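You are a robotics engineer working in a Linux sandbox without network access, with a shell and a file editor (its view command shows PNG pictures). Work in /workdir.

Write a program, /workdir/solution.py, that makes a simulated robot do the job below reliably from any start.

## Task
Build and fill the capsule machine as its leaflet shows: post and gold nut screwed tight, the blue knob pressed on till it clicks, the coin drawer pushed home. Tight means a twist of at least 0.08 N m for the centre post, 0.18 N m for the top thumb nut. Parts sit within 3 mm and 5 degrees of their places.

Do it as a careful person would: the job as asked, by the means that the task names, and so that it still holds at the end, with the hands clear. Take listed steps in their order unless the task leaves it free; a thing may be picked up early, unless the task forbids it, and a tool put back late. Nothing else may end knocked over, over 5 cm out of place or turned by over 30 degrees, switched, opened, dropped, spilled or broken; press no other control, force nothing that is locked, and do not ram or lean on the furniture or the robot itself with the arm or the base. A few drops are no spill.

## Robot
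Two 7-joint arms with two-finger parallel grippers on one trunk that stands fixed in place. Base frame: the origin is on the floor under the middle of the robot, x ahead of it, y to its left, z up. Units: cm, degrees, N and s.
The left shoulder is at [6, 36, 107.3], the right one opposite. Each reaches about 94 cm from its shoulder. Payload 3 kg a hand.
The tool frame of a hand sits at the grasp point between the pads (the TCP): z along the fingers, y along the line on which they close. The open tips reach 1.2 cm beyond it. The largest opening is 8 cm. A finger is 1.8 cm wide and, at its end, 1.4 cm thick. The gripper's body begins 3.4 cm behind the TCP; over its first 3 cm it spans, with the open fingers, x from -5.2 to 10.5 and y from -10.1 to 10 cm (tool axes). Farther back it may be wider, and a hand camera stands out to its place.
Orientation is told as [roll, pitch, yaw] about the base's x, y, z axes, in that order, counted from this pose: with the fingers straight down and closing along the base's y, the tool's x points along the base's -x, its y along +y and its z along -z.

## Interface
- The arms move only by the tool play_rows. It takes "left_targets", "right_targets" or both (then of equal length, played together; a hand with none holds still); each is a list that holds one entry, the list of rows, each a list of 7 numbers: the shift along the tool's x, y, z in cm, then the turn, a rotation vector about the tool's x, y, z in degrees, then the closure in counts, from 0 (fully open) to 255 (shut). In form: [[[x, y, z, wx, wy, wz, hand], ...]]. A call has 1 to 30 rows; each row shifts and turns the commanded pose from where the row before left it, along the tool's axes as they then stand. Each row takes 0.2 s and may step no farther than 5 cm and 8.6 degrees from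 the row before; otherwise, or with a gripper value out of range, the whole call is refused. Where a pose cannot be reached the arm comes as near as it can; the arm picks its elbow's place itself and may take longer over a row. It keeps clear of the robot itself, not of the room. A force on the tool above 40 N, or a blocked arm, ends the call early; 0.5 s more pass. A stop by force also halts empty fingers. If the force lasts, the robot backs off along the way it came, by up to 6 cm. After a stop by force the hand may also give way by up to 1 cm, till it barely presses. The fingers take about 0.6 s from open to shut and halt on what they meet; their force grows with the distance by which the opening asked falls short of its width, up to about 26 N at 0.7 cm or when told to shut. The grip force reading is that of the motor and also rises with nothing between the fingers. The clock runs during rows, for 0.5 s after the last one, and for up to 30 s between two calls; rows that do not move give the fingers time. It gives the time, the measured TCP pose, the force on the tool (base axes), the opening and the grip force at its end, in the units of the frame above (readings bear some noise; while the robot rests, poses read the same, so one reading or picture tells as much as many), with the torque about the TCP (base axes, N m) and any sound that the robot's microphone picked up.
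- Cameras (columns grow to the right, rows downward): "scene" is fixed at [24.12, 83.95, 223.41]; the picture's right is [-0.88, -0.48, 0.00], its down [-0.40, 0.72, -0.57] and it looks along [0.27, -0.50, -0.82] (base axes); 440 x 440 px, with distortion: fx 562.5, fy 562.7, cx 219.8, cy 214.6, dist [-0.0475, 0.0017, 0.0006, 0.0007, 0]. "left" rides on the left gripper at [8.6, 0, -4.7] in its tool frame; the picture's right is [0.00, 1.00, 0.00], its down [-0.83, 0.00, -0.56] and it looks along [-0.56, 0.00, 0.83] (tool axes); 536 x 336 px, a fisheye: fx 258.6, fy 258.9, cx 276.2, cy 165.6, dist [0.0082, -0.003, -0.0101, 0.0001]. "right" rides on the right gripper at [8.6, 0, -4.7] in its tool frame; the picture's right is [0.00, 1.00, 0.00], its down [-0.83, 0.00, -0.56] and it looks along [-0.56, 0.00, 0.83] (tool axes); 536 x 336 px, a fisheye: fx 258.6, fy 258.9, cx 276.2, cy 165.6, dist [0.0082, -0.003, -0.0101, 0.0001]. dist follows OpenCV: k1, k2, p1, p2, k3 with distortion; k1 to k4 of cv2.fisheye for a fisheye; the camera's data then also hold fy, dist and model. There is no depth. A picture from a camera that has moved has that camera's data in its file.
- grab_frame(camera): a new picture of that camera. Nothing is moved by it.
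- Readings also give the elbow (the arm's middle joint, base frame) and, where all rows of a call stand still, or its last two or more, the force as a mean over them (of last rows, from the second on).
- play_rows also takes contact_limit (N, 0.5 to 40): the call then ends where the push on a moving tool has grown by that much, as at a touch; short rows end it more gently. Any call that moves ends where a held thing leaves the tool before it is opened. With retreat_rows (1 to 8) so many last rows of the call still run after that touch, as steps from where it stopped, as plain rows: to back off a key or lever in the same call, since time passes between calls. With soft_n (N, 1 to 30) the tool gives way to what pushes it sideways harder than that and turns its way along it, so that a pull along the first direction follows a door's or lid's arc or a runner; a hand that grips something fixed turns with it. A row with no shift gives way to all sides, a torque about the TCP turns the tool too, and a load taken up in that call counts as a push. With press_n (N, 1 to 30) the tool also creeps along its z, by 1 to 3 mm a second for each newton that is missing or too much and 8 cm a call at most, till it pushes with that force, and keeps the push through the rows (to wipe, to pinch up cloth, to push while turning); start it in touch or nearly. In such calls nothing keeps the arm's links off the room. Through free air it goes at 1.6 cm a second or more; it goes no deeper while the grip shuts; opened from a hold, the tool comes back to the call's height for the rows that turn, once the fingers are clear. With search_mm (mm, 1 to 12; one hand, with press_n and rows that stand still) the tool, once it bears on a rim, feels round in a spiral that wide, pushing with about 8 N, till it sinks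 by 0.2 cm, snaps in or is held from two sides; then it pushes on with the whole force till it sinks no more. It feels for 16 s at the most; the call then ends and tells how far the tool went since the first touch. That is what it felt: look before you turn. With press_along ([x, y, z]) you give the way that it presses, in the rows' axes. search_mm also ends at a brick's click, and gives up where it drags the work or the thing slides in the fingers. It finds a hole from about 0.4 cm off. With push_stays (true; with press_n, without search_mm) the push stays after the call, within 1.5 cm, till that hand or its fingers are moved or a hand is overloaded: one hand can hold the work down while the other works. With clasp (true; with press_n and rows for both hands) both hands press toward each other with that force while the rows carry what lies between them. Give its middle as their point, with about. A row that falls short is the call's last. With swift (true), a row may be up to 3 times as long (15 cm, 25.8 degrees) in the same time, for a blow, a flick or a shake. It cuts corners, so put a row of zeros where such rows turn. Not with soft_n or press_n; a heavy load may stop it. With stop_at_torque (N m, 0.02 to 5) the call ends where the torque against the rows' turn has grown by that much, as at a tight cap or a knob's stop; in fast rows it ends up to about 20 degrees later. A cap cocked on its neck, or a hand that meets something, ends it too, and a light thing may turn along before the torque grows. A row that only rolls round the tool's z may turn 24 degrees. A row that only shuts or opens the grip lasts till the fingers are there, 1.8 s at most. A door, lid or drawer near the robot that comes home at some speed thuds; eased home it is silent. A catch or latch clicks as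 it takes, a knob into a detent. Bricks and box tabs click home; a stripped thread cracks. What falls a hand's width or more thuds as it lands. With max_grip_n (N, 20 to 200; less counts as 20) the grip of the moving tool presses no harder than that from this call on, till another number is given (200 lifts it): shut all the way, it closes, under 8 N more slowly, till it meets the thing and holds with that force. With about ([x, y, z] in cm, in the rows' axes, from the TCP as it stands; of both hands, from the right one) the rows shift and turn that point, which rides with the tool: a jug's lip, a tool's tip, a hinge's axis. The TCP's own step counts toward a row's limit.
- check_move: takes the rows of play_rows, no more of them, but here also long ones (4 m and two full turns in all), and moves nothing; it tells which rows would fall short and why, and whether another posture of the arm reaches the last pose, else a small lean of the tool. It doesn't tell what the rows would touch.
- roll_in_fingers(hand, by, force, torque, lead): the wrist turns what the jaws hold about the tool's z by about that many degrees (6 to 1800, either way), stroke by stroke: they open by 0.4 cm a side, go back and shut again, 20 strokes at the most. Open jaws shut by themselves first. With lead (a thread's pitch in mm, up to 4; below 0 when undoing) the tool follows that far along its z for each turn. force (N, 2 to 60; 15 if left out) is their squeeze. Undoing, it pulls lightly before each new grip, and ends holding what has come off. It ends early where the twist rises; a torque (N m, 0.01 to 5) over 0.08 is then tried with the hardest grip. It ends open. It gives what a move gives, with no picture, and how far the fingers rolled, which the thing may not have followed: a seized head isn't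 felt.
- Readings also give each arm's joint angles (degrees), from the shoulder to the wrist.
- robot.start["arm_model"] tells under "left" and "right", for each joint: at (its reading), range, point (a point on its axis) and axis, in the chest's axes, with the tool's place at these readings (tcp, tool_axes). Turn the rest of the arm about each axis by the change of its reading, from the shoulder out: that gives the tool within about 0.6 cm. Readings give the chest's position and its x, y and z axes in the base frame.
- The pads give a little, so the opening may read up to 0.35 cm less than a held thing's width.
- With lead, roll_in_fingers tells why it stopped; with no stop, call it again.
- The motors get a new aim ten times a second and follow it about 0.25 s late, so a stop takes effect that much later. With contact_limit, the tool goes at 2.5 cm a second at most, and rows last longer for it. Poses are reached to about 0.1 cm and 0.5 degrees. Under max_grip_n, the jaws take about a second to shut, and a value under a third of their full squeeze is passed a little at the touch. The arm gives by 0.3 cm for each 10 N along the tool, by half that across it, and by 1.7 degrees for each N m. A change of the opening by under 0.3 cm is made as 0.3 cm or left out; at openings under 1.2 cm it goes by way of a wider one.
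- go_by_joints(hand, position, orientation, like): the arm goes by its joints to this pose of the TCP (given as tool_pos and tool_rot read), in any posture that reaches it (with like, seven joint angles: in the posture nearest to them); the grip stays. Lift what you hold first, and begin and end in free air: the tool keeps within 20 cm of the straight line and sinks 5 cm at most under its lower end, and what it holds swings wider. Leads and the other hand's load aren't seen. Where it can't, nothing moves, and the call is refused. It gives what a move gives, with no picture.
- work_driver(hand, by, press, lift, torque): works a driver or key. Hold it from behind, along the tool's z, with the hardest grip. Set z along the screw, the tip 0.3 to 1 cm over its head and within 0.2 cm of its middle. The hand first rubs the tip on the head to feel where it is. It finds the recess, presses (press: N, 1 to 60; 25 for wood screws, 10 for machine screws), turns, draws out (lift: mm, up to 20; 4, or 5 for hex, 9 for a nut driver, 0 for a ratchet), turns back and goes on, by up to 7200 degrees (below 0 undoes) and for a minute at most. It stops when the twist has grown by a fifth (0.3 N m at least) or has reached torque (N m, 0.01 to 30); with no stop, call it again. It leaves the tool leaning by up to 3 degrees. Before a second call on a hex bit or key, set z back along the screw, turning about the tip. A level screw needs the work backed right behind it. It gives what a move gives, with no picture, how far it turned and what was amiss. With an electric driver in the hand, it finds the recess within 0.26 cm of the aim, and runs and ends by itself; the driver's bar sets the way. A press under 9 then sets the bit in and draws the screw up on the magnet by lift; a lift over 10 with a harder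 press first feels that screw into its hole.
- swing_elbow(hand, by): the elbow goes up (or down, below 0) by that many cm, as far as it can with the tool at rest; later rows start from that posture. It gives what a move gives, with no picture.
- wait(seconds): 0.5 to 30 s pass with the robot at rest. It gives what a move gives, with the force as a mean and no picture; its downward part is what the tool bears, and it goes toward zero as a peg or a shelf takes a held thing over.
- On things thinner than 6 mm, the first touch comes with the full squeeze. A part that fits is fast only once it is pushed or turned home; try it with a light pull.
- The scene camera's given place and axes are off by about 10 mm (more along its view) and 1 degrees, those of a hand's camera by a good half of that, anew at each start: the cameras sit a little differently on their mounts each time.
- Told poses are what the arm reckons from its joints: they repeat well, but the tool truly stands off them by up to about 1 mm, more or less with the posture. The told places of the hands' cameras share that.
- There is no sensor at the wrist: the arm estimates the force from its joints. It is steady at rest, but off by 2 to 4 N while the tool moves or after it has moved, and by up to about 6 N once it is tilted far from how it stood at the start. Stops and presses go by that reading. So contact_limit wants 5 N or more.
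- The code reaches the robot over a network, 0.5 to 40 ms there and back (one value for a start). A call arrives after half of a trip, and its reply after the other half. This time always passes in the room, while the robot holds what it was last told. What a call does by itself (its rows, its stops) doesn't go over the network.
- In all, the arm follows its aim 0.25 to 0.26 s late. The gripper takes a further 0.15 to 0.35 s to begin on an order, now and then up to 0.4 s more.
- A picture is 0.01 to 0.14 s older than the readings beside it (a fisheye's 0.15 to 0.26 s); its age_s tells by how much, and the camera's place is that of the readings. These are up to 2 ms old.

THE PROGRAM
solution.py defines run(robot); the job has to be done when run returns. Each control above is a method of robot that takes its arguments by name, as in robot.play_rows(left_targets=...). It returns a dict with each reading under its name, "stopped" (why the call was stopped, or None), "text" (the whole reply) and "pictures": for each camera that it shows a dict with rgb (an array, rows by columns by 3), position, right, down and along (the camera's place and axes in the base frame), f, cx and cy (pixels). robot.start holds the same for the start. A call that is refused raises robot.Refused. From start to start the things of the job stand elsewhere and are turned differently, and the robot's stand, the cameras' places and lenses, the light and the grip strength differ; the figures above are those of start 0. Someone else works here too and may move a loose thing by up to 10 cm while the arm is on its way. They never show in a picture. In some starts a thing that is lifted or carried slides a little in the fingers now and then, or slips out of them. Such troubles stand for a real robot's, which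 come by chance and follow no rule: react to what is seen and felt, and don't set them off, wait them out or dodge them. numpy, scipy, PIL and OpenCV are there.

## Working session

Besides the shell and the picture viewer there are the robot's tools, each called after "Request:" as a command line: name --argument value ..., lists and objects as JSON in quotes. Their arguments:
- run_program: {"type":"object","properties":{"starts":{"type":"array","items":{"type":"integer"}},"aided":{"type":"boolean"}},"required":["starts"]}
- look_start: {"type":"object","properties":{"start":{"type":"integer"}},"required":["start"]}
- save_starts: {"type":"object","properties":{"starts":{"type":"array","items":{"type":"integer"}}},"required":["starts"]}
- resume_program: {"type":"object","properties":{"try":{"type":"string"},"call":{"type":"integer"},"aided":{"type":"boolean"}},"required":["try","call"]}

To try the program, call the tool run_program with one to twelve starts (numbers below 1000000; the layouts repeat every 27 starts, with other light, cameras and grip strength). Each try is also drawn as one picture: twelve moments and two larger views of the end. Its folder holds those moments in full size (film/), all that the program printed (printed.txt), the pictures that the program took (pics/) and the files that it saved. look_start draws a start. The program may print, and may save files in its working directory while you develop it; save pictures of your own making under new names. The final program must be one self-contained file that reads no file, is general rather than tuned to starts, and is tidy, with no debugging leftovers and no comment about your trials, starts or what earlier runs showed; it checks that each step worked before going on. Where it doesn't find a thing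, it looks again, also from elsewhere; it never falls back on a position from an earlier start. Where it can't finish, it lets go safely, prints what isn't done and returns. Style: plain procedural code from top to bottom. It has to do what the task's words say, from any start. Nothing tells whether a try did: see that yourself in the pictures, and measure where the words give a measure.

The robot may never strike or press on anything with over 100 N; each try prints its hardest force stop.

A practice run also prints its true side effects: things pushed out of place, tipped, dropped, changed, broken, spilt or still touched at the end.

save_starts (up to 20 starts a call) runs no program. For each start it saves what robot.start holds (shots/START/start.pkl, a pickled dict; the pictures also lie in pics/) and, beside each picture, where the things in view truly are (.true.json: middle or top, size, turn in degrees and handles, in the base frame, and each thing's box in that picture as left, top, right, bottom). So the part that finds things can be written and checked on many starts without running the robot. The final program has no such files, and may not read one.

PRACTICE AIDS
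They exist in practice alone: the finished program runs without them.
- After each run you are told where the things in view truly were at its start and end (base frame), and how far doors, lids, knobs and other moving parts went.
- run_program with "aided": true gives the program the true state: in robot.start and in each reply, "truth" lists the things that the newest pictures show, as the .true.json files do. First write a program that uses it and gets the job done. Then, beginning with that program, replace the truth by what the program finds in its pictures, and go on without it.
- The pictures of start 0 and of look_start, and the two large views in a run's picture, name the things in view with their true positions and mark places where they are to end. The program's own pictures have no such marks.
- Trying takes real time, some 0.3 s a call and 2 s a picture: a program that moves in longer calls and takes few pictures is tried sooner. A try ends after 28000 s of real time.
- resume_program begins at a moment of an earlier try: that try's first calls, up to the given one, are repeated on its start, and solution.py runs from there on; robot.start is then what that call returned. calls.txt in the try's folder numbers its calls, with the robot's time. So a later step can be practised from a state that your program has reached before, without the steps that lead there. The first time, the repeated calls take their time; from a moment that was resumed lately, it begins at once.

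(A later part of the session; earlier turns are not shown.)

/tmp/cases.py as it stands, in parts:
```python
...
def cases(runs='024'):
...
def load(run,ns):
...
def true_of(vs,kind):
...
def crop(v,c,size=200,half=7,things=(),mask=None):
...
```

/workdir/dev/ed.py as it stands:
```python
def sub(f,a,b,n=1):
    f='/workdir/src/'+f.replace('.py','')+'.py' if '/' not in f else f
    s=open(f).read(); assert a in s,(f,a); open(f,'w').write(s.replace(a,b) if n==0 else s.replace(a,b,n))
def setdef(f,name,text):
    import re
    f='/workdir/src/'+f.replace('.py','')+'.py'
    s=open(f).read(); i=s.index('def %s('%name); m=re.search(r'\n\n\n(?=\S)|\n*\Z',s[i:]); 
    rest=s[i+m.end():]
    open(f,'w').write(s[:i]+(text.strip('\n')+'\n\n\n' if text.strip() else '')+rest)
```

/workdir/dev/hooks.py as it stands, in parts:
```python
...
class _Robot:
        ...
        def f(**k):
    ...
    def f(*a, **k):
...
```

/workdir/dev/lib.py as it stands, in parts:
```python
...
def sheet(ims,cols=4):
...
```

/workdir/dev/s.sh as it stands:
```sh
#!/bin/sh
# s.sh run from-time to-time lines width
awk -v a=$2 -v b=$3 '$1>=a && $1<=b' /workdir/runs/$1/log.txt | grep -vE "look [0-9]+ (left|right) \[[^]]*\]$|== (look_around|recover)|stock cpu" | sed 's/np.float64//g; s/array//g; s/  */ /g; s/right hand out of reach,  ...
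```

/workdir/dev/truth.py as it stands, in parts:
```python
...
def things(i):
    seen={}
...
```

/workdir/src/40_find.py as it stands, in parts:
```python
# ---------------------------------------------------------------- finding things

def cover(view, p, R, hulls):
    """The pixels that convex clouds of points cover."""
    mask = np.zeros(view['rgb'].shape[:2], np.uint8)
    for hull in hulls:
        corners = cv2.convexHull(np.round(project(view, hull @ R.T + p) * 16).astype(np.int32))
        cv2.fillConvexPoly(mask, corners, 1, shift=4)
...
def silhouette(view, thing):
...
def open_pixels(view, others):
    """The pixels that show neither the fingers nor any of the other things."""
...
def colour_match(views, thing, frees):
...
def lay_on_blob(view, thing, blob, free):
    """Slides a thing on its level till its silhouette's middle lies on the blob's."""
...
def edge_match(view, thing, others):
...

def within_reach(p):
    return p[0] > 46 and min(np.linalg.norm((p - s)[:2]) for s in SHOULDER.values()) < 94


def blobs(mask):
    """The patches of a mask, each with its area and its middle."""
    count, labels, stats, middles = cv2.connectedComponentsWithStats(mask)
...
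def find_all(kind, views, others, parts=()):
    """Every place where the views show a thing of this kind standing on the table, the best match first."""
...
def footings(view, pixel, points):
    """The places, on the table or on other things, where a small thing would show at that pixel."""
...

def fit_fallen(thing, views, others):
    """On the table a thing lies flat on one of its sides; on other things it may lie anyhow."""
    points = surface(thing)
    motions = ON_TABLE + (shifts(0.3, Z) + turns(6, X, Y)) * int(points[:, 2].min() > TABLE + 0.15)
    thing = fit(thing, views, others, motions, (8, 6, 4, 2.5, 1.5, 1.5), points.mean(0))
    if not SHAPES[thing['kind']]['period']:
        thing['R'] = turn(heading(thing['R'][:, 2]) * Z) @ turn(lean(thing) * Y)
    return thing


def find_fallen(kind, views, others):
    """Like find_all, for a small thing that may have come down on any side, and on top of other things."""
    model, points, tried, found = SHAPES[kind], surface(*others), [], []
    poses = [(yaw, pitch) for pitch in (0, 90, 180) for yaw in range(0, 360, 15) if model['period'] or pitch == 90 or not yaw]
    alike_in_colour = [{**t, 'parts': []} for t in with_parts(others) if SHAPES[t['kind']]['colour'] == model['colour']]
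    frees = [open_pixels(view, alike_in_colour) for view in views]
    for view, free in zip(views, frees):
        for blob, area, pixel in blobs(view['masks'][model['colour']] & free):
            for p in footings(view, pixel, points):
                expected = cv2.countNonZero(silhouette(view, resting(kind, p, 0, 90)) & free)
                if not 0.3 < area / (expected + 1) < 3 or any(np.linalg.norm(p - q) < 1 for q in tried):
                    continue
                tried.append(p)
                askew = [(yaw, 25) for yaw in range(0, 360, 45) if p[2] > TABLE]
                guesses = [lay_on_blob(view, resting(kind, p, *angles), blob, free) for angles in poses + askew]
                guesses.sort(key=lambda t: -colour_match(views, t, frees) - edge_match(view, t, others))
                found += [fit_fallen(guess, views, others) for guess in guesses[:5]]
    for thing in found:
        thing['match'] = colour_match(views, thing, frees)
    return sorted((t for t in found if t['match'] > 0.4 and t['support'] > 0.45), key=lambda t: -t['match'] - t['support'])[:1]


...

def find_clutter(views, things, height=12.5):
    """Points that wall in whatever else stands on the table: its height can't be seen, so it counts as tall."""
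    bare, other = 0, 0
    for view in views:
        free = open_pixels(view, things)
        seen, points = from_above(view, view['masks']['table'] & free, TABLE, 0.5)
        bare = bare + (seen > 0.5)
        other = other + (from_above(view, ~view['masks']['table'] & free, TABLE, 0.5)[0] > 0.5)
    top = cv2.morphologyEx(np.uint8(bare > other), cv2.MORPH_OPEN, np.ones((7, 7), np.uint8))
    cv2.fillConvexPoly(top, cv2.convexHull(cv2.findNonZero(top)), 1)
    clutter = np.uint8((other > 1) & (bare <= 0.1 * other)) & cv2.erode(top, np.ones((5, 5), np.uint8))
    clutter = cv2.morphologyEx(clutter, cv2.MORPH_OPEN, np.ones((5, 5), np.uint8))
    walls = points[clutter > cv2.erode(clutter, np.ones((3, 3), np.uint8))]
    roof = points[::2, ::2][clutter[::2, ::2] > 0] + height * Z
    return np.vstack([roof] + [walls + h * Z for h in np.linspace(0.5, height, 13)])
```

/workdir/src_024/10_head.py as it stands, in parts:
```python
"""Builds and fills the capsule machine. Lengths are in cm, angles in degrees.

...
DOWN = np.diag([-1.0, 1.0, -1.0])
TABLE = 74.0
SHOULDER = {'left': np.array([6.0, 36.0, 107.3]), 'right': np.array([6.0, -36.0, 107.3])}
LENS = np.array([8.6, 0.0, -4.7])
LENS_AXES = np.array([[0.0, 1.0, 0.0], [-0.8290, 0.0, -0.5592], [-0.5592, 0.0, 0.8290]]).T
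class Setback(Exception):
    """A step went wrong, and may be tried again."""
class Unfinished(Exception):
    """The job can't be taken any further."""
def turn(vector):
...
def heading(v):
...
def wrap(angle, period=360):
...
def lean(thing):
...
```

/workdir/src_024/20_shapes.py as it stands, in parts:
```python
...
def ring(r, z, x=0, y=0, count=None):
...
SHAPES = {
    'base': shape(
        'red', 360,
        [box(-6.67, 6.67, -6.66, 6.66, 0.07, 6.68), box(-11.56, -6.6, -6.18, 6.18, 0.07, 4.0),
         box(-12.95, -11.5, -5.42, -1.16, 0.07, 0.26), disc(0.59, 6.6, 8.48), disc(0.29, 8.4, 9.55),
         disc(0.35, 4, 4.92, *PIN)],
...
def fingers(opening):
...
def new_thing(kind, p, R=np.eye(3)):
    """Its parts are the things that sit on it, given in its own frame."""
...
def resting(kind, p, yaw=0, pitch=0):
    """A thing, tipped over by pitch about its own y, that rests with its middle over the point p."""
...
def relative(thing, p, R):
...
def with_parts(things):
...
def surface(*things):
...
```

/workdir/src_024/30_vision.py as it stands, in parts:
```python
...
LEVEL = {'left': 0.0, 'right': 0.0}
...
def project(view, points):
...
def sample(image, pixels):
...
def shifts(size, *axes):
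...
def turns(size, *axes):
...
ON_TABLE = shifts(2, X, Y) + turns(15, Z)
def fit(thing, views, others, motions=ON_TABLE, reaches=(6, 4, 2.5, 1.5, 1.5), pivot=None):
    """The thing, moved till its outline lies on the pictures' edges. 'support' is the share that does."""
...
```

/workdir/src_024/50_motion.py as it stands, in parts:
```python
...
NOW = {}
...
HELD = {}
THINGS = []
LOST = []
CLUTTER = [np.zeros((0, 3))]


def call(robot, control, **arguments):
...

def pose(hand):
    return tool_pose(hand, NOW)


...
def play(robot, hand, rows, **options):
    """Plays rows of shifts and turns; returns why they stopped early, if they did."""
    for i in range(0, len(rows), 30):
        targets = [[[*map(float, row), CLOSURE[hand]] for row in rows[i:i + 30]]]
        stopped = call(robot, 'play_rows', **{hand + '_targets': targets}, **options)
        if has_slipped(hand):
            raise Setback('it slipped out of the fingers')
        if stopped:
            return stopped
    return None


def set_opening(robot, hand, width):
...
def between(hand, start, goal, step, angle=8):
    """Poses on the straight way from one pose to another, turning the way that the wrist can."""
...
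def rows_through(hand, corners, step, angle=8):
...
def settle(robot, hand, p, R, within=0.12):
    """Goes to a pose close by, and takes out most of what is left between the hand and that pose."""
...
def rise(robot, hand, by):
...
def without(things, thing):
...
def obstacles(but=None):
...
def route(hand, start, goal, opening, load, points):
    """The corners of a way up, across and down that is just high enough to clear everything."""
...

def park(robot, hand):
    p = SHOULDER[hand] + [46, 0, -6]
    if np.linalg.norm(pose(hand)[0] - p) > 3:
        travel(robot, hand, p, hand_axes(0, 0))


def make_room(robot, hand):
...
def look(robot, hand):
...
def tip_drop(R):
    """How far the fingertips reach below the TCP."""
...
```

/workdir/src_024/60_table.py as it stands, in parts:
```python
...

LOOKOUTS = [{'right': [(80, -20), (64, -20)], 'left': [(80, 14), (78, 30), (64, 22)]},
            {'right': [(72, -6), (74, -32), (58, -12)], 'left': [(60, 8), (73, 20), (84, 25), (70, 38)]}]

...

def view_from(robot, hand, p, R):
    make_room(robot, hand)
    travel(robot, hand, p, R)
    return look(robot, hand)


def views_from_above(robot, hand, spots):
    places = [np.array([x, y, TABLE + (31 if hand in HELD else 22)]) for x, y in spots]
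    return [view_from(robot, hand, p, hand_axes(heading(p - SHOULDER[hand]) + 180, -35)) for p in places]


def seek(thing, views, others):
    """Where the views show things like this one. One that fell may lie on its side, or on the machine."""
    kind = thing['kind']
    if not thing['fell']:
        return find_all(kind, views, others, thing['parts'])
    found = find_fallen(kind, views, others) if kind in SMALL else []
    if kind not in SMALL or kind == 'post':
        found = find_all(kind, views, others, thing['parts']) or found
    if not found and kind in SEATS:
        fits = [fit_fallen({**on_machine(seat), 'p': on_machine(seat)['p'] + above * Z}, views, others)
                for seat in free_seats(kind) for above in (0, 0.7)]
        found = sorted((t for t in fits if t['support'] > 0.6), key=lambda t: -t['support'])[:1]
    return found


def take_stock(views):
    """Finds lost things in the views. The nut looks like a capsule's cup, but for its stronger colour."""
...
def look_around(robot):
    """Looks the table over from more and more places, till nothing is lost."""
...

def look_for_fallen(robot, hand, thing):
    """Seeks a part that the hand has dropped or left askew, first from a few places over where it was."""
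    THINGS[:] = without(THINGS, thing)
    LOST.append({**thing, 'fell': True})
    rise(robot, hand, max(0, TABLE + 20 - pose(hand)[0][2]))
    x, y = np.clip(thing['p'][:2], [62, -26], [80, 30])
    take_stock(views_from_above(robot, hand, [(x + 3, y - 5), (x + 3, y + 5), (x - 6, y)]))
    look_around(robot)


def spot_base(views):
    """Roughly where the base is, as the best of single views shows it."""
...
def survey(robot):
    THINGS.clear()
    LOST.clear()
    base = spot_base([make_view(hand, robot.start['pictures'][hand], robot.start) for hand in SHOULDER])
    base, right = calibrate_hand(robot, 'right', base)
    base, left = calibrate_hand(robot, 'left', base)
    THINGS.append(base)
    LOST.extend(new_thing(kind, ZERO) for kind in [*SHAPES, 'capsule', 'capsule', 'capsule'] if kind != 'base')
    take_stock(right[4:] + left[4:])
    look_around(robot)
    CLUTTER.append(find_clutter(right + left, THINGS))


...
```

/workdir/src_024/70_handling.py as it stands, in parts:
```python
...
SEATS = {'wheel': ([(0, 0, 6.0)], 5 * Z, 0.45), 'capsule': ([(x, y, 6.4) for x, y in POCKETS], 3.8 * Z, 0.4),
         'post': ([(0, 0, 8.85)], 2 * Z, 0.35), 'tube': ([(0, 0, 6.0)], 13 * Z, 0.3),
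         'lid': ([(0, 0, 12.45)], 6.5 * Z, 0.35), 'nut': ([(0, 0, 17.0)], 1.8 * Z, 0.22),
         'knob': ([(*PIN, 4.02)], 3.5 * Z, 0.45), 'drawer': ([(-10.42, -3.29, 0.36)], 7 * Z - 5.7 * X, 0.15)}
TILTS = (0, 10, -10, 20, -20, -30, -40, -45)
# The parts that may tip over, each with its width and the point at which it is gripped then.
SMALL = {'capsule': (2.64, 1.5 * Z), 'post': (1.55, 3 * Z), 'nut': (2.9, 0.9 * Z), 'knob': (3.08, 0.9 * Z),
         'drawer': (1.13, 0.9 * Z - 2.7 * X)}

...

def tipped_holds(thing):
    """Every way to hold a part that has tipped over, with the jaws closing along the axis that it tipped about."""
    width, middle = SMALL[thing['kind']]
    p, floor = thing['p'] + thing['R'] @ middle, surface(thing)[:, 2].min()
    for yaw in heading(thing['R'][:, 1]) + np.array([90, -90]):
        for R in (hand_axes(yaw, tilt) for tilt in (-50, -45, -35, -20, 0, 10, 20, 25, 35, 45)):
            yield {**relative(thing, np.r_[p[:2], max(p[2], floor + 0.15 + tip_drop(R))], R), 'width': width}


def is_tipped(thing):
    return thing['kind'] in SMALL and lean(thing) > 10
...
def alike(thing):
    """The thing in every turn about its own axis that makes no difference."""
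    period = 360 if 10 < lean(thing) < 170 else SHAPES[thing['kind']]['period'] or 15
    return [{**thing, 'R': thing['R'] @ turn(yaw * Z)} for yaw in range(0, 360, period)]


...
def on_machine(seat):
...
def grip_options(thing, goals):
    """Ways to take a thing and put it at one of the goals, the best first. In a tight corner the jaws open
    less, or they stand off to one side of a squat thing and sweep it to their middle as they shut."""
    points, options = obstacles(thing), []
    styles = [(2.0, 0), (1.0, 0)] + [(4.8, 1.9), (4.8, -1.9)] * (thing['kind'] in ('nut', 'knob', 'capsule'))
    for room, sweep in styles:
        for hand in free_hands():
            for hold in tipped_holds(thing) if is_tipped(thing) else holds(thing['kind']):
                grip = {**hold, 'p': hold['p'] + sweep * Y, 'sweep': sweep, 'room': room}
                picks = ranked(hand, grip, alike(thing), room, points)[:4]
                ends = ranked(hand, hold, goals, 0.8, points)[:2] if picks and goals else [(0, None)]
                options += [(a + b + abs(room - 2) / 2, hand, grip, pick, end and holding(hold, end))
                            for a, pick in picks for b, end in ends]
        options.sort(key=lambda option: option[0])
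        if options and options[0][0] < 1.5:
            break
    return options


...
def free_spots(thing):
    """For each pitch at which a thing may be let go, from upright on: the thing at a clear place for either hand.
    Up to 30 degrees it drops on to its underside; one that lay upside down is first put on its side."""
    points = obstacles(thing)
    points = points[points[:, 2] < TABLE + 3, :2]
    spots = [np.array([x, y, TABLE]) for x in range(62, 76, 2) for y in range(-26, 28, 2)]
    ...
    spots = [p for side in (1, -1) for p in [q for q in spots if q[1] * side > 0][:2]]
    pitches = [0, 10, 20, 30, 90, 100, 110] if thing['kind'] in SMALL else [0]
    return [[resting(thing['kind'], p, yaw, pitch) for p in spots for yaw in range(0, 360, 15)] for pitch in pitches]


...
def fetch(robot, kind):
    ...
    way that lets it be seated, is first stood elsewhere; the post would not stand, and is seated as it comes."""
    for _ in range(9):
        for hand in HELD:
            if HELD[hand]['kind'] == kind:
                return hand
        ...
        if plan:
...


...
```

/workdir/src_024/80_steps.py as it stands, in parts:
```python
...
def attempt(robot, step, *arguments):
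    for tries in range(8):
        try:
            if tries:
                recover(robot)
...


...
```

View /workdir/pics/m.png

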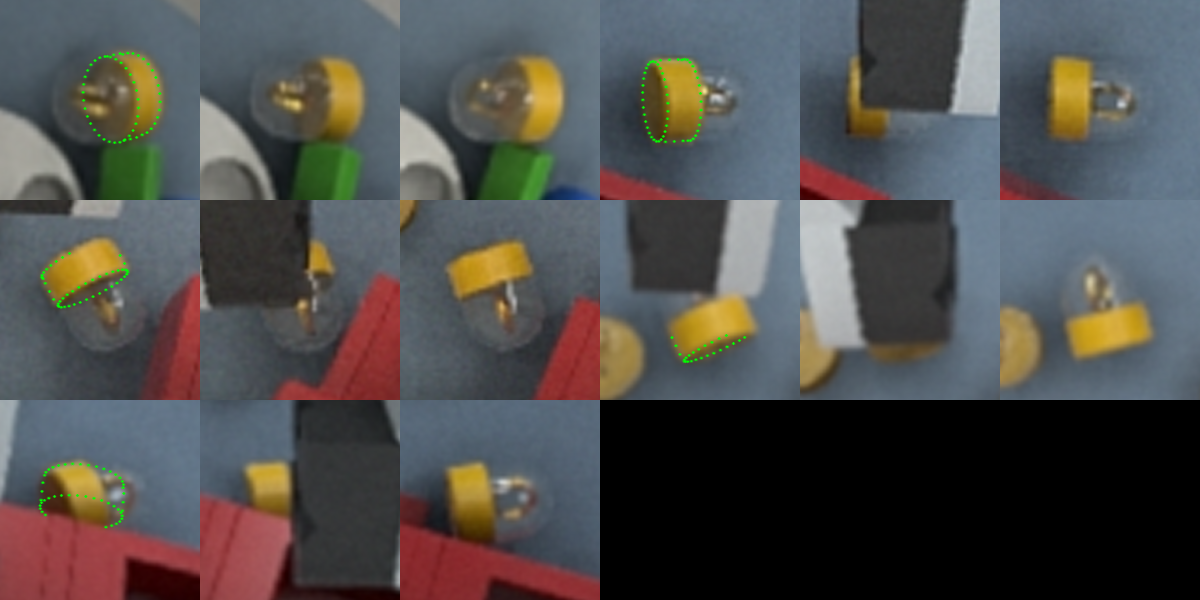

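```bash
cd /workdir; dev/s.sh 024_start3 560 700 60 170 | uniq -f2 | grep -v refit | head -14; echo; dev/s.sh 024_start3 880 975 60 200 | uniq -f2 | grep -v refit | head -8; cat > /tmp/a.py <<'E'
exec(open('/tmp/cases.py').read())
st=pickle.load(open(glob.glob('/workdir/shots/*/start.pkl')[0],'rb'))
print([j['range'] for j in st['arm_model']['right']['joints']] if 'joints' in st['arm_model']['right'] else st['arm_model']['right'])
for run in ['024_start3','024_start1','023_start4']:
  for n in range(1,140,7):
    try: h,pic,r,t,s=pickle.load(open(f'/workdir/runs/{run}/v{n:03d}.pkl','rb'))
    except: break
    if h=='right' : print(run[-1],n,int(r['t']),np.round(r['right_joint angles']).astype(int),int(r['right_elbow'][1]),int(r['right_elbow'][2]),end=' | ')
E
python3 /tmp/a.py | sed 's/  */ /g' | cut -c1-2500; dev/s.sh 024_start2 672 684 8 150
```

```text
 560.6 #320 plan drawer [61.34 20.2 75.85] right yaw 106 tilt 10 room 2.0 cpu 0.8
 568.0 #324 !locate False
 568.0 #324 !plan none drawer [61.41 19.96 75.85]
 568.0 #325 check right hand would fall short: row 7, 8 (row 7: joint 6 at its end (1 is at the shoulder); short by 1.7 cm and 6.0 degrees; another posture of the arm rea
 568.0 #326 plan drawer [61.41 19.96 75.85] right yaw 106 tilt 10 room 2.0 cpu 2.3
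 575.4 #331 play right {'contact_limit': 8} [62.21, 17.3, 75.46] F [1.1, -0.1, 2.0] M [0.09, 0.1, 0.02] w 3.1
 579.6 #334 look 78 right [62.21 17.3 75.47] held err [ 0.03 -0.24 -0.07] dyaw -180 tilt 180/180
 579.6 #334 held w 1.12 seems [ 0.03 -0. 0.02] sup 0.58/12 err [ 0.03 -0.24 -0.07] dyaw -180 tilt 180/180
 579.6 #334 == stand_aside right
 579.6 #335 check right hand would fall short: row 4, 5 (row 4: joint 2, 6 at its end (1 is at the shoulder); short by 1.3 cm and 4.0 degrees; another posture of the arm 
 586.3 #339 look 79 right [ 61.42 -13.83 83.64] held err [-0.27 0.02 0.07] dyaw -126 tilt 90/87
 586.3 #340 play right {'contact_limit': 6} [61.35, -13.93, 80.6] F [-1.7, -4.6, 2.3] M [0.24, 0.26, 0.82] w 1.12 stopped in row 9 (right hand): the force on the tool cha
 592.8 #344 play right {} [64.71, -18.45, 96.01] F [0.3, -2.9, 0.0] M [0.25, 0.06, 0.32] w 1.91 OOR: row 9 (row 9: joint 3 at its end (1 is at the shoul
 595.4 #345 play right {} [64.72, -18.48, 95.96] F [0.4, -2.4, -0.4] M [0.27, -0.01, 0.3] w 1.91 OOR: row 1 (row 1: joint 3 at its end (1 is at the shoul

 886.0 #545 check left hand would fall short: row 3 (row 3: the arm would meet the other arm; short by 1.8 cm and 2.0 degrees; another posture of the arm reaches the last pose)
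 886.0 #546 !plan none capsule [ 65.53 -13.99 75.37]
 886.0 #547 plan capsule [ 65.53 -13.99 75.37] right yaw 41 tilt 20 room 2.0 cpu 3.3
 896.0 #553 play right {'contact_limit': 8} [64.42, -15.02, 75.6] F [0.4, -1.7, 1.3] M [-0.03, -0.01, 0.11] w 4.6
 900.8 #556 look 116 right [ 64.42 -15.03 75.58] held err [-1.56 -1.49 -0.03] tilt 90/91
 900.8 #556 held w 2.64 seems [-0.03 -0.01 -0.02] sup 0.88/17 err [-1.56 -1.49 -0.03] tilt 90/91
 900.8 #556 == stand_aside right
 900.8 #557 check right hand would fall short: row 6 (row 6: joint 6 at its end (1 is at the shoulder); short by 2.1 cm and 2.0 degrees; another posture of the arm reaches the last pose)
{'at': [6.55, 0.92, 4.93, 127.47, -0.13, 51.54, 11.58], 'range': [[-164.0, 164.0], [-99.0, 99.0], [-164.0, 164.0], [6.0, 174.0], [-164.0, 164.0], [-33.0, 179.0], [-209.0, 119.0]], 'point': [[6.0, -36.0, 0.0], [6.0, -36.0, 0.0], [6.5, -35.94, 31.6], [14.59, -34.3, 31.46], [49.1, -27.26, 14.08], [49.1, -27.26, 14.08], [57.74, -25.5, 3.39]], 'axis': [[0.0, 0.0, 1.0], [-0.1141, 0.9935, 0.0], [0.016, 0.0018, 0.9999], [-0.1991, 0.98, 0.0014], [0.768, 0.1569, -0.621], [-0.2005, 0.9797, -0.0004], [0.0012, -0.0002, -1.0]], 'slides': [False, False, False, False, False, False, False], 'tcp': [57.75, -25.5, -6.61], 'tool_axes': [[-1.0, 0.0002, -0.0012], [0.0002, 1.0, -0.0002], [0.0012, -0.0002, -1.0]]}
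3 1 6 [ 14 18 10 125 -8 17 6] -30 134 | 3 22 148 [ -13 59 50 90 -49 61 -124] -36 118 | 3 64 447 [-134 -8 165 141 34 -4 -207] -28 137 | 3 78 579 [-116 -73 142 61 55 58 -87] -9 110 | 3 85 648 [-160 -69 136 25 50 116 21] -30 112 | 3 113 869 [-139 -27 165 113 33 7 -206] -23 132 | 3 120 925 [-123 -8 122 135 -112 -14 -74] -32 137 | 3 127 1053 [-120 -37 130 120 43 43 -64] -19 129 | 1 1 6 [ 20 22 4 119 -4 20 2] -29 133 | 1 22 140 [ -6 39 19 116 -24 29 30] -36 127 | 1 50 381 [ 14 54 35 86 -11 44 -78] -24 120 | 1 64 521 [ -28 26 28 117 -52 8 -141] -42 132 | 1 71 590 [-156 -23 163 119 37 4 -210] -30 133 | 1 78 662 [-157 -23 164 119 37 5 -210] -30 133 | 1 85 731 [-156 -24 163 119 37 4 -209] -30 133 | 1 92 799 [-157 -24 164 119 38 4 -210] -30 133 | 1 99 866 [-156 -24 163 119 37 5 -209] -30 133 | 1 106 939 [-156 -24 163 119 37 4 -209] -30 133 | 1 113 1010 [-147 -74 137 60 59 59 -75] -23 110 | 4 1 5 [ 16 18 7 125 -7 18 5] -30 134 | 4 22 129 [-11 40 31 120 -41 31 50] -36 126 | 4 29 171 [ -1 70 48 60 -49 68 -73] -30 112 | 4 36 211 [-27 43 36 107 -36 32 -1] -43 126 | 4 78 664 [ 6 60 4 72 4 40 -40] -32 116 | 
 672.9 #309 ~~ DROP knob [64.54 10.98 84.76] lean 36
 672.9 #310 play left {} [65.32, 10.99, 85.74] F [0.9, 0.9, -1.6] M [0.03, 0.02, -0.02] w 4.07 heard: thud, thud
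 677.5 #313 play left {} [65.12, 11.1, 92.93] F [1.7, 0.2, -0.8] M [0.0, 0.03, -0.19] w 1.5 OOR: row 4 (row 4: the arm is stretched; short by 2.4 cm 
 679.8 #315 play left {} [65.0, 11.21, 94.86] F [2.0, 0.0, -1.0] M [-0.06, 0.0, -0.07] w 1.5 OOR: row 1 (row 1: the arm is stretched; short by 1.0 cm 
 680.5 #316 play left {} [64.89, 11.2, 94.9] F [1.6, 0.4, -1.1] M [-0.07, 0.04, -0.06] w 1.5 OOR: row 1 (row 1: the arm is stretched; short by 0.3 cm 
 681.3 #317 play left {} [64.75, 11.21, 94.88] F [0.7, 0.7, -1.7] M [-0.07, -0.04, 0.04] w 1.5 OOR: row 1 (row 1: the arm is stretched; short by 0.3 c
 682.0 #318 play left {} [64.7, 11.27, 94.89] F [1.2, 1.2, -0.2] M [-0.01, -0.02, 0.06] w 1.5 OOR: row 1 (row 1: the arm is stretched; short by 0.3 cm
 682.8 #319 play left {} [64.58, 11.32, 94.87] F [0.8, 1.6, 0.3] M [-0.07, -0.17, 0.13] w 1.5 OOR: row 1 (row 1: the arm is stretched; short by 0.3 cm
```

```bash
cd /workdir; sed -n '312,316p' runs/024_start2/calls.txt | cut -c1-300; grep -E "^ *(677.5|679.8) " runs/024_start2/log.txt | cut -c1-330; ls runs/024_start2 | grep -v pkl; grep -h -A12 "TEST knob" runs/024_start2/log.txt | cut -c1-110 | tail -7; cat runs/02[23]_*/log.txt | grep -c "out of reach"; cat runs/02[23]_*/log.txt | grep  "out of reach" | sed 's/F .* w / /; s/hand out of reach, approached as far as the arm can//' | cut -c1-170 | head -8
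```

```text
312 677.5 s play_rows
313 678.8 s play_rows
314 679.8 s play_rows
315 680.5 s play_rows
316 681.3 s play_rows
 677.5 #313     play left {} [65.12, 11.1, 92.93] F [1.7, 0.2, -0.8] M [0.0, 0.03, -0.19] w 1.5 left hand out of reach, approached as far as the arm can: row 4 (row 4: the arm is stretched; short by 2.4 cm 
 679.8 #315     play left {} [65.0, 11.21, 94.86] F [2.0, 0.0, -1.0] M [-0.06, 0.0, -0.07] w 1.5 left hand out of reach, approached as far as the arm can: row 1 (row 1: the arm is stretched; short by 1.0 cm 
calls.txt
film
film.png
log.txt
pics
printed.txt
solution.py
 667.6 #307   held w 3.06 seems [-0.01  0.04 -0.01] sup 0.97/29 err [-0.02 -0.06  0.  ]
 671.0 #309     play left {} [65.32, 10.98, 85.86] F [1.3, 0.9, -1.5] M [0.05, -0.01, -0.03] w 3.06 left hand 
 672.9 #309   ~~ DROP knob [64.54 10.98 84.76] lean 36
 672.9 #310     play left {} [65.32, 10.99, 85.74] F [0.9, 0.9, -1.6] M [0.03, 0.02, -0.02] w 4.07 heard: thud
 676.3 #311 == recover
 677.5 #313     play left {} [65.12, 11.1, 92.93] F [1.7, 0.2, -0.8] M [0.0, 0.03, -0.19] w 1.5 left hand out 
 679.8 #315     play left {} [65.0, 11.21, 94.86] F [2.0, 0.0, -1.0] M [-0.06, 0.0, -0.07] w 1.5 left hand out
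6
 348.4 #209     play right {} [58.0, -11.77, 96.18]  4.58 right : row 1 (row 1: joint 3, 7 at its end (1 is at the sh
 509.3 #227     play right {} [76.8, -6.0, 93.93]  3.04 right : row 8 (row 8: the arm is stretched; short by 0.2 cm
 270.6 #162     play right {} [66.66, -22.71, 96.02]  1.49 right : row 5 (row 5: joint 3, 7 at its end (1 is at the sh
 274.0 #164     play right {} [58.0, -11.93, 96.14]  1.49 right : row 1 (row 1: joint 3, 7 at its end (1 is at the sh
 275.7 #166     play right {} [57.96, -11.9, 96.17]  1.49 right : row 1 (row 1: joint 3, 7 at its end (1 is at the sh
 319.0 #189     play right {} [63.99, -19.88, 96.03]  1.49 right : row 1 (row 1: joint 3, 7 at its end (1 is at the sh
```

```bash
cd /workdir; cat > /tmp/e.py <<'E'
exec(open('/workdir/dev/ed.py').read())
setdef('40_find','within_reach','''
def within_reach(p):
    """Whether a point lies over the table's free top, as far as that is known, and near enough to an arm."""
    on_top = not FREE_TOP or np.linalg.norm(FREE_TOP[0] - p[:2], axis=1).min() < 0.8
    return on_top and p[0] > 46 and min(np.linalg.norm((p - s)[:2]) for s in SHOULDER.values()) < 94
''')
sub('40_find','''# ---------------------------------------------------------------- finding things

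''','''# ---------------------------------------------------------------- finding things

FREE_TOP = []
CLUTTER = [np.zeros((0, 3))]


''')
sub('50_motion','CLUTTER = [np.zeros((0, 3))]\n','')
sub('40_find','def find_clutter(views, things, height=12.5):\n    """Points that wall in whatever else stands on the table: its height can\'t be seen, so it counts as tall."""',
 'def map_table(views, things, height=12.5):\n    """Notes the table\'s free top, and walls in whatever else stands on it: its height is unknown, so it counts as tall."""')
sub('40_find','''    return np.vstack([roof] + [walls + h * Z for h in np.linspace(0.5, height, 13)])''',
'''    CLUTTER.append(np.vstack([roof] + [walls + h * Z for h in np.linspace(0.5, height, 13)]))
    FREE_TOP.append(points[cv2.erode(top & ~clutter, np.ones((7, 7), np.uint8)) > 0, :2])''')
sub('60_table','CLUTTER.append(find_clutter(right + left, THINGS))','map_table(right + left, THINGS)')
setdef('40_find','fit_fallen','''
def fit_fallen(thing, views, others, reaches=(8, 6, 4, 2.5, 1.5, 1.5)):
    """On the bare table a thing lies flat on one of its sides; on or against other things it may lie anyhow."""
    points, period = surface(thing), SHAPES[thing['kind']]['period']
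    askew = points[:, 2].min() > TABLE + 0.15 or abs(wrap(lean(thing), 90)) > 5
    thing = fit(thing, views, others, ON_TABLE + (shifts(0.5, Z) + turns(6, X, Y)) * int(askew), reaches, points.mean(0))
    if not period:
        thing['R'] = turn(heading(thing['R'][:, 2]) * Z) @ turn(lean(thing) * Y)
    if period == 90:
        spins = [{**thing, 'R': thing['R'] @ turn(spin * Z)} for spin in range(0, 90, 10)]
        thing = max(spins, key=lambda t: sum(edge_match(view, t, others) for view in views))
        thing = fit(thing, views, others, shifts(0.3, X, Y, Z) + turns(4, X, Y, Z), reaches[2:], points.mean(0))
    return thing


def likeness(views, thing, frees):
    """How well the colours match. A capsule's clear dome is told from its underside by the ring in it."""
    match = colour_match(views, thing, frees)
    if thing['kind'] == 'capsule':
        pixels = [project(view, thing['p'] + np.linspace(1.6, 2.6, 8)[:, None] * thing['R'][:, 2])[None] for view in views]
        match -= 0.4 * np.mean([sample(view['masks']['table'] & free, at) for view, free, at in zip(views, frees, pixels)])
    return match


def landings(kind, p, points):
    """The ways in which a thing may have come to rest over a point: on any side, or leaning on what is near."""
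    model, yaws = SHAPES[kind], range(0, 360, 15)
    pitches = (0,) if kind in ('wheel', 'lid') else (0, 90, 180)
    ways = [(p, yaw, pitch) for pitch in pitches for yaw in yaws if model['period'] == 360 or pitch == 90 or not yaw]
    if np.linalg.norm(points[:, :2] - p[:2], axis=1).min() < np.abs(model['skin']).max():
        ways += [(np.r_[p[:2], z], yaw, pitch) for z in {TABLE, p[2]} for yaw in yaws[::2]
                 for pitch in ((75, 105) if kind == 'post' else (15, 35))]
    return [resting(kind, *way) for way in ways]
''')
setdef('40_find','find_fallen','''
def find_fallen(kind, views, others):
    """Like find_all, for a thing that may have come down on any side, and on top of other things."""
    model, points, tried, found = SHAPES[kind], surface(*others), [], []
    alike_in_colour = [{**t, 'parts': []} for t in with_parts(others) if SHAPES[t['kind']]['colour'] == model['colour']]
    on_top, beside = ([open_pixels(view, hiding) for view in views] for hiding in (alike_in_colour, others))
    for i, view in enumerate(views):
        for blob, area, pixel in blobs(view['masks'][model['colour']] & on_top[i]):
            for p in footings(view, pixel, points):
                frees = beside if p[2] == TABLE else on_top
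                expected = cv2.countNonZero(silhouette(view, resting(kind, p, 0, 45)) & on_top[i])
                if not 0.3 < area / (expected + 1) < 3 or any(np.linalg.norm(p - q) < 1 for q in tried):
                    continue
                tried.append(p)
                guesses = [lay_on_blob(view, guess, blob & frees[i], frees[i]) for guess in landings(kind, p, points)]
                guesses.sort(key=lambda t: -likeness(views, t, frees) - edge_match(view, t, others))
                fits = [fit_fallen(guess, views, others) for guess in guesses[:6]]
                found += [{**t, 'match': likeness(views, t, frees)} for t in fits]
    found = [t for t in found if t['match'] > 0.35 and t['support'] > 0.45 and surface(t)[:, 2].min() > TABLE - 0.4]
    return sorted(found, key=lambda t: -t['match'] - t['support'] + 0.08 * (abs(wrap(lean(t), 90)) > 1))[:1]
''')
E
python3 /tmp/e.py
cat >> /tmp/cases.py <<'E'
def prep(run):
    FREE_TOP.clear(); CLUTTER[:]=[np.zeros((0,3))]
    vs=[LD(run,n) for n in range(1,16)]; LD(run,16)
    for v in vs: v['p']=v['p']+LEVEL[v['hand']]*Z
    map_table(vs,THINGS)
E
cat > /tmp/a.py <<'E'
exec(open('/tmp/cases.py').read())
from multiprocessing import Pool
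def one(c):
    run,kind,ns=c
    prep(run)
    vs=load(run,ns); t=[x for x in true_of(vs,kind) if x[0][2]>70]
    if not t or kind=='tube': return ''
    t0=time.time(); f=find_fallen(kind,vs,THINGS); dt=time.time()-t0
    if not f: return '%s %s NONE %s'%(run[-1],kind,t[0])
    x=f[0]; e=min((x['p']+x['R']@MID[kind]-u[0] for u in t),key=np.linalg.norm); u=min(t,key=lambda u:np.linalg.norm(x['p']-u[0]))
    ok=np.linalg.norm(e)<0.35 and abs(lean(x)-u[2])<5
    return '%s %s %s tilt %d/%d m %.2f s %.2f %.0fs%s'%(run[-1],kind,'ok' if ok else 'BAD',lean(x),u[2],x['match'],x['support'],dt,'' if ok else ' %s'%e)
with Pool(6) as P: print(' | '.join(filter(None,P.map(one,cases()))))
E
nproc; time python3 /tmp/a.py
```

```text
2
1 capsule ok tilt 0/0 m 0.79 s 0.92 3s | 1 nut BAD tilt 0/180 m 0.90 s 0.81 2s [0.06 0.01 0.  ] | 1 knob ok tilt 0/0 m 0.92 s 0.96 5s | 1 capsule ok tilt 89/91 m 0.62 s 0.82 3s | 1 post BAD tilt 76/81 m 0.75 s 0.59 11s [-0.18  0.23  0.35] | 1 lid ok tilt 30/30 m 0.98 s 0.89 5s | 1 wheel NONE ((76.5, 11.8, 75.3), 43.0, 177) | 2 capsule ok tilt 0/0 m 0.73 s 0.92 2s | 2 drawer ok tilt 180/180 m 0.94 s 0.94 5s | 2 capsule ok tilt 89/91 m 0.84 s 0.88 5s | 2 post ok tilt 89/90 m 0.49 s 0.49 10s | 2 lid ok tilt 29/29 m 0.99 s 0.91 8s | 2 wheel ok tilt 0/0 m 0.95 s 0.98 5s | 3 capsule ok tilt 4/0 m 0.66 s 0.96 4s | 3 drawer ok tilt 180/180 m 0.96 s 0.84 7s | 3 capsule BAD tilt 6/91 m 0.69 s 0.93 7s [ 4.27 -5.19  0.11] | 3 wheel ok tilt 0/0 m 0.97 s 0.96 6s | 5 knob ok tilt 2/0 m 0.86 s 0.99 3s | 5 drawer ok tilt 180/180 m 0.95 s 0.90 5s | 5 capsule ok tilt 89/91 m 0.86 s 0.58 4s | 5 post BAD tilt 89/0 m 0.71 s 0.79 3s [ 1.68 47.14 -3.6 ] | 5 lid ok tilt 43/44 m 0.98 s 0.84 5s | 5 wheel ok tilt 0/0 m 0.98 s 0.95 3s | 6 capsule ok tilt 0/0 m 0.69 s 0.90 7s | 6 nut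 ok tilt 32/29 m 0.79 s 0.79 4s | 6 knob ok tilt 0/0 m 0.90 s 0.98 3s | 6 drawer BAD tilt 7/31 m 0.88 s 0.63 4s [-0.16 -0.05  0.11] | 6 capsule BAD tilt 8/0 m 0.75 s 0.95 3s [0.05 0.07 0.01] | 6 wheel ok tilt 22/23 m 0.97 s 0.94 17s | 8 capsule BAD tilt 14/91 m 0.55 s 0.64 5s [ 0.56 -0.83  0.9 ] | 8 knob ok tilt 0/0 m 0.96 s 0.98 1s | 8 drawer ok tilt 0/0 m 0.93 s 0.93 6s | 8 post BAD tilt 89/95 m 0.67 s 0.74 6s [ 0.33 55.49 -1.  ] | 8 lid ok tilt 23/23 m 0.99 s 0.90 2s
real	0m49.357s
user	1m31.023s
sys	0m2.197s
```

```bash
cd /workdir; cat > /tmp/a.py <<'E'
exec(open('/tmp/cases.py').read())
ims=[]
def dark(v,c):
    pts=np.array([c+ring(r,0,count=12)[:,:3] for r in (0.1,0.2,0.7,0.9)]); l=sample(v['rgb'].mean(2),project(v,pts))
    return round(float(np.median(l[:2])/np.median(l[2:])),2)
for run,kind,ns in cases():
    if kind not in('nut','knob'): continue
    vs=load(run,ns); t=[x for x in true_of(vs,kind) if x[0][2]>70]
    if not t: continue
    c=np.array(t[0][0]); print(run[-1],kind,t[0][2],[dark(v,c+0.88*Z) for v in vs],end=' | ')
    if kind=='nut': ims+=[crop(v,c,200,2.5) for v in vs]
vs=[LD('023_start7',n) for n in (130,131)]; c=np.array(tr(vs[0],'knob')[0][0]); print('flipped knob',[dark(v,c+0.88*Z) for v in vs]); ims+=[crop(v,c,200,2.5) for v in vs]
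for s in (0,4,9,10,28,30,32):
    vs=[LD(f'023_start{s}',n) for n in (13,14,15)]; c=np.array(tr(vs[0],'nut')[0][0]); print([dark(v,c+0.88*Z) for v in vs],end='')
    if s in(0,4,9,10): ims+=[crop(vs[0],c,200,2.5)]
sheet(ims,6)
E
python3 /tmp/a.py
```

```text
1 nut 180 [0.18, 0.19, 0.65] | 1 knob 0 [1.05, 1.05, 0.96] | 5 knob 0 [0.88, 1.07, 1.01] | 6 nut 29 [0.99, 1.02, 1.08] | 6 knob 0 [1.01, 1.02, 1.02] | 8 knob 0 [1.01, 1.04, 1.0] | flipped knob [0.31, 0.17]
[0.99, 1.01, 1.01][0.99, 1.14, 1.01][1.19, 1.26, 0.98][1.03, 1.07, 1.01][1.1, 1.11, 1.01][1.01, 1.02, 1.36][0.98, 1.02, 1.03]
```

View /workdir/pics/m.png

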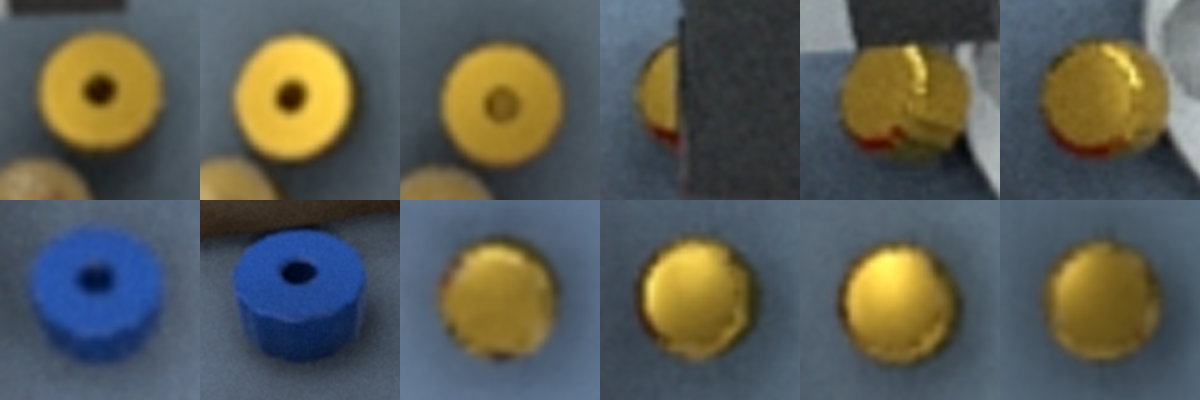

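```bash
cd /workdir; cat > /tmp/e.py <<'E'
exec(open('/workdir/dev/ed.py').read())
setdef('40_find','likeness','''
def likeness(views, thing, frees):
    """How well the colours match. A capsule's clear dome is told by the ring in it, and the underside of the
    nut or the knob by its dark bore."""
    match, up = colour_match(views, thing, frees), thing['R'][:, 2]
    if thing['kind'] == 'capsule':
        pixels = [project(view, thing['p'] + np.linspace(1.6, 2.6, 8)[:, None] * up)[None] for view in views]
        match -= 0.4 * np.mean([sample(view['masks']['table'] & free, at) for view, free, at in zip(views, frees, pixels)])
    if SHAPES[thing['kind']]['smooth'] and up[2] < -0.5:
        face = np.array([ring(r, 0, count=12)[:, :3] for r in (0.15, 0.8)]) @ thing['R'].T + thing['p']
        bore, rim = np.mean([np.median(sample(view['rgb'], project(view, face)).sum(2), 1) for view in views], 0)
        match += 0.75 - np.clip(bore / (rim + 1), 0.5, 1)
    return match
''')
sub('40_find','''reaches, points.mean(0))
    if not period:''','''reaches, points.mean(0))
    points = surface(thing)
    if askew and points[:, 2].min() < TABLE + 0.3 and lean(thing) < 10:
        flat = new_thing(thing['kind'], np.r_[thing['p'][:2], TABLE], turn(heading(thing['R'][:, 0]) * Z))
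        return fit(flat, views, others, reaches=reaches)
    if not period:''')
setdef('60_table','seek','''
def seek(thing, views, others):
    """Where the views show things like this one. One that fell may lie on its side, or on the machine."""
    kind = thing['kind']
    if not thing['fell'] or kind not in SEATS:
        return find_all(kind, views, others, thing['parts'])
    found = find_all(kind, views, others) if kind in ('post', 'tube') else []
    if not found and kind != 'tube':
        found = find_fallen(kind, views, others)
    if not found:
        fits = [fit_fallen({**on_machine(seat), 'p': on_machine(seat)['p'] + above * Z}, views, others)
                for seat in free_seats(kind) for above in (0, 0.7)]
        found = sorted((t for t in fits if t['support'] > 0.6), key=lambda t: -t['support'])[:1]
    return found
''')
sub('60_table',"""[{'right': [(80, -20), (64, -20)], 'left': [(80, 14), (78, 30), (64, 22)]},
            {'right': [(72, -6), (74, -32), (58, -12)], 'left': [(60, 8), (73, 20), (84, 25), (70, 38)]}]""",
"""[{'right': [(80, -20), (64, -20)], 'left': [(80, 14), (78, 30), (64, 22)]},
            {'right': [(74, -27), (72, -6), (62, -4)], 'left': [(62, 8), (73, 20), (84, 25), (72, 36)]}]""")
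setdef('60_table','views_from_above','''
def views_from_above(robot, hand, spots):
    """Views straight down, with the camera beyond the fingers."""
    places = [np.array([x, y, TABLE + (31 if hand in HELD else 22)]) for x, y in spots]
    return [view_from(robot, hand, p, hand_axes(heading(p - SHOULDER[hand]) + 180, -35), 3) for p in places]
''')
setdef('60_table','view_from','''
def view_from(robot, hand, p, R, within=0.3):
    make_room(robot, hand)
    travel(robot, hand, p, R, within)
    return look(robot, hand)
''')
setdef('60_table','look_for_fallen','''
def look_for_fallen(robot, hand, thing):
    """Seeks a part that the hand has dropped or left askew, first from a few places over where it was."""
    THINGS[:] = without(THINGS, thing)
    LOST.append({**thing, 'fell': True})
    rise(robot, hand, max(0, TABLE + 20 - pose(hand)[0][2]))
    set_opening(robot, hand, 8)
    x, y = np.clip(thing['p'][:2], [68, -20], [84, 30])
    take_stock(views_from_above(robot, hand, [(x, y - 6), (x, y + 6), (x - 7, y)]))
    look_around(robot)
''')
sub('50_motion','''        if stopped:
            return stopped
    return None''','''        if stopped or 'out of reach' in NOW['text']:
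            return stopped
    return None''')
setdef('50_motion','travel','''
def unwind(robot, hand):
    """Takes an empty hand home by its joints, into the posture that the arm had at the start."""
    rise(robot, hand, max(0, TABLE + 27 - pose(hand)[0][2]))
    call(robot, 'go_by_joints', hand=hand, position=(SHOULDER[hand] + HOME).tolist(), orientation=[0, 0, 0],
         like=[float(angle) for angle in robot.start[hand + '_joint angles']])


def travel(robot, hand, p, R, within=0.3):
    """Goes to a pose over everything in between. An arm that has wound itself up first gets a fresh posture."""
    load, joints = HELD.get(hand), np.abs(NOW[hand + '_joint angles'])
    for again in False, True:
        if not load and (again or joints[0] > 90 or joints[2] > 120):
            unwind(robot, hand)
        up, over, goal = route(hand, pose(hand), (p, R), NOW[hand + '_width'], load, obstacles())
        if play(robot, hand, rows_through(hand, [up, up, over, over, goal], 3 if load else 4.5)):
            raise Setback('the hand met something on its way')
        if load or np.linalg.norm(pose(hand)[0] - p) < 1 + within:
            break
    settle(robot, hand, p, R, within)
''')
setdef('50_motion','park','''
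def park(robot, hand):
    if np.linalg.norm(pose(hand)[0] - SHOULDER[hand] - HOME) > 3:
        travel(robot, hand, SHOULDER[hand] + HOME, hand_axes(0, 0))
''')
sub('10_head',"LENS = ","HOME = np.array([46.0, 0.0, -6.0])\nLENS = ")
sub('10_head',"TABLE = 74.0\n","TABLE = 74.0\nPATIENCE = 2700\n")
sub('10_head','Lengths are in cm, angles in degrees.','Lengths are in cm, angles in degrees, times in s.')
sub('70_handling','''# The parts that may tip over, each with its width and the point at which it is gripped then.
SMALL = {'capsule': (2.64, 1.5 * Z), 'post': (1.55, 3 * Z), 'nut': (2.9, 0.9 * Z), 'knob': (3.08, 0.9 * Z),
         'drawer': (1.13, 0.9 * Z - 2.7 * X)}''','''# The parts that may tip over, each with its grips then: the axis along which the jaws close, the width, the point.
SMALL = {'capsule': [(Y, 2.64, 1.3 * Z), (Z, 3.4, 1.75 * Z)], 'post': [(Y, 1.55, 3 * Z)],
         'nut': [(Y, 2.9, 0.9 * Z), (Z, 1.7, 0.9 * Z)], 'knob': [(Y, 3.08, 0.9 * Z), (Z, 1.7, 0.9 * Z)],
         'drawer': [(Y, 1.13, 0.9 * Z - 2.7 * X), (Y, 3.98, 0.9 * Z + 1.2 * X)]}''')
setdef('70_handling','tipped_holds','''
def tipped_holds(thing):
    """Every way to hold a part that has tipped over, with the jaws closing along one of its level axes."""
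    floor = surface(thing)[:, 2].min()
    for axis, width, middle in SMALL[thing['kind']]:
        p, across = thing['p'] + thing['R'] @ middle, thing['R'] @ axis
        for yaw in heading(across) + np.array([90, -90]) if abs(across[2]) < 0.3 else []:
            for R in (hand_axes(yaw, tilt) for tilt in (-50, -45, -35, -20, 0, 10, 20, 25, 35, 45)):
                yield {**relative(thing, np.r_[p[:2], max(p[2], floor + 0.15 + tip_drop(R))], R), 'width': width}
''')
sub('70_handling',"period = 360 if 10 < lean(thing) < 170 else SHAPES[thing['kind']]['period'] or 15",
 "period = 360 if is_tipped(thing) and lean(thing) < 170 else SHAPES[thing['kind']]['period'] or 15")
sub('70_handling',"(thing['kind'] in ('nut', 'knob', 'capsule'))","(thing['kind'] in ('nut', 'knob') and not 10 < lean(thing) < 170)")
sub('70_handling',"pitches = [0, 10, 20, 30, 90, 100, 110] if","pitches = [0, 10, 20, 30, 90, 100, 110, 180] if")
sub('70_handling','''    for _ in range(9):
        for hand in HELD:''','''    for _ in range(9):
        check_time()
        for hand in HELD:''')
sub('50_motion','''def pose(hand):''','''def check_time():
    if NOW['t'] > PATIENCE:
        raise Unfinished('it has taken too long')


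def pose(hand):''')
sub('80_steps','''    for tries in range(8):
        try:''','''    for tries in range(8):
        check_time()
        try:''')
E
python3 /tmp/e.py
cat > /tmp/b.py <<'E'
exec(open('/tmp/cases.py').read())
from multiprocessing import Pool
def one(c):
    run,kind,ns=c
    prep(run)
    vs=load(run,ns); t=[x for x in true_of(vs,kind) if x[0][2]>70]
    if not t or kind=='tube' or t[0][2]<3: return ''
    f=find_fallen(kind,vs,THINGS)
    if not f: return '%s %s NONE %s'%(run[-1],kind,t[0])
    x=f[0]; e=min((x['p']+x['R']@MID[kind]-u[0] for u in t),key=np.linalg.norm); u=min(t,key=lambda u:np.linalg.norm(x['p']-u[0]))
    ok=np.linalg.norm(e)<0.35 and abs(lean(x)-u[2])<5
    x['fell']=True; THINGS.append(x); HELD.clear(); t0=time.time()
    seats = [t for seat in free_seats(kind) for t in alike(on_machine(seat))]
    res=[]
    if kind=='post' or not is_tipped(x): res.append('seat%d'%len(grip_options(x,seats)))
    for sp in free_spots(x):
        o=grip_options(x,sp); res.append(len(o))
        if o: res.append('%.1f'%o[0][0]); break
    return '%s %s %s %d/%d %s %.0fs'%(run[-1],kind,'ok' if ok else 'BAD%s'%e,lean(x),u[2],res,time.time()-t0)
with Pool(2) as P: print('\n'.join(filter(None,P.map(one,cases()))))
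E
time python3 /tmp/b.py
```

```text
1 nut ok 180/180 [0, 0, 0, 0, 0, 0, 80, '3.1'] 172s
1 capsule ok 89/91 [0, 0, 2, '10.7'] 3s
1 post BAD[-0.18  0.23  0.35] 76/81 ['seat0', 0, 0, 0, 0, 0, 0, 0, 0] 4s
1 lid ok 30/30 ['seat104', 128, '-1.6'] 16s
1 wheel NONE ((76.5, 11.8, 75.3), 43.0, 177)
2 drawer ok 180/180 [0, 0, 0, 0, 20, '-0.6'] 11s
2 capsule ok 89/91 [0, 0, 0, 0, 24, '-0.1'] 11s
2 post ok 89/90 ['seat0', 0, 0, 0, 0, 0, 0, 0, 0] 5s
2 lid ok 29/29 ['seat120', 128, '-1.4'] 19s
3 drawer ok 180/180 [0, 0, 0, 0, 4, '0.3'] 3s
3 capsule BAD[ 4.22 -5.13  0.33] 0/91 ['seat50', 50, '1.5'] 29s
5 drawer ok 180/180 [0, 0, 0, 0, 0, 0, 0, 12, '1.2'] 7s
5 capsule ok 89/91 [0, 0, 0, 0, 16, '-1.5'] 7s
5 lid ok 43/44 ['seat78', 78, '-1.4'] 8s
6 nut ok 32/29 [0, 0, 0, 0, 0, 0, 0, 0] 5s
6 drawer BAD[-0.16 -0.05  0.11] 7/31 ['seat8', 30, '-2.0'] 7s
6 wheel ok 22/23 ['seat344', 526, '-1.3'] 56s
8 capsule BAD[ 0.56 -0.83  0.9 ] 14/91 [0, 0, 0, 0, 0, 0, 0, 0] 5s
8 post BAD[ 0.33 55.49 -1.  ] 89/95 ['seat10', 0, 4, '0.3'] 2s
8 lid ok 23/23 ['seat120', 128, '-1.8'] 13s
real	4m1.496s
user	7m21.947s
sys	0m1.871s
```

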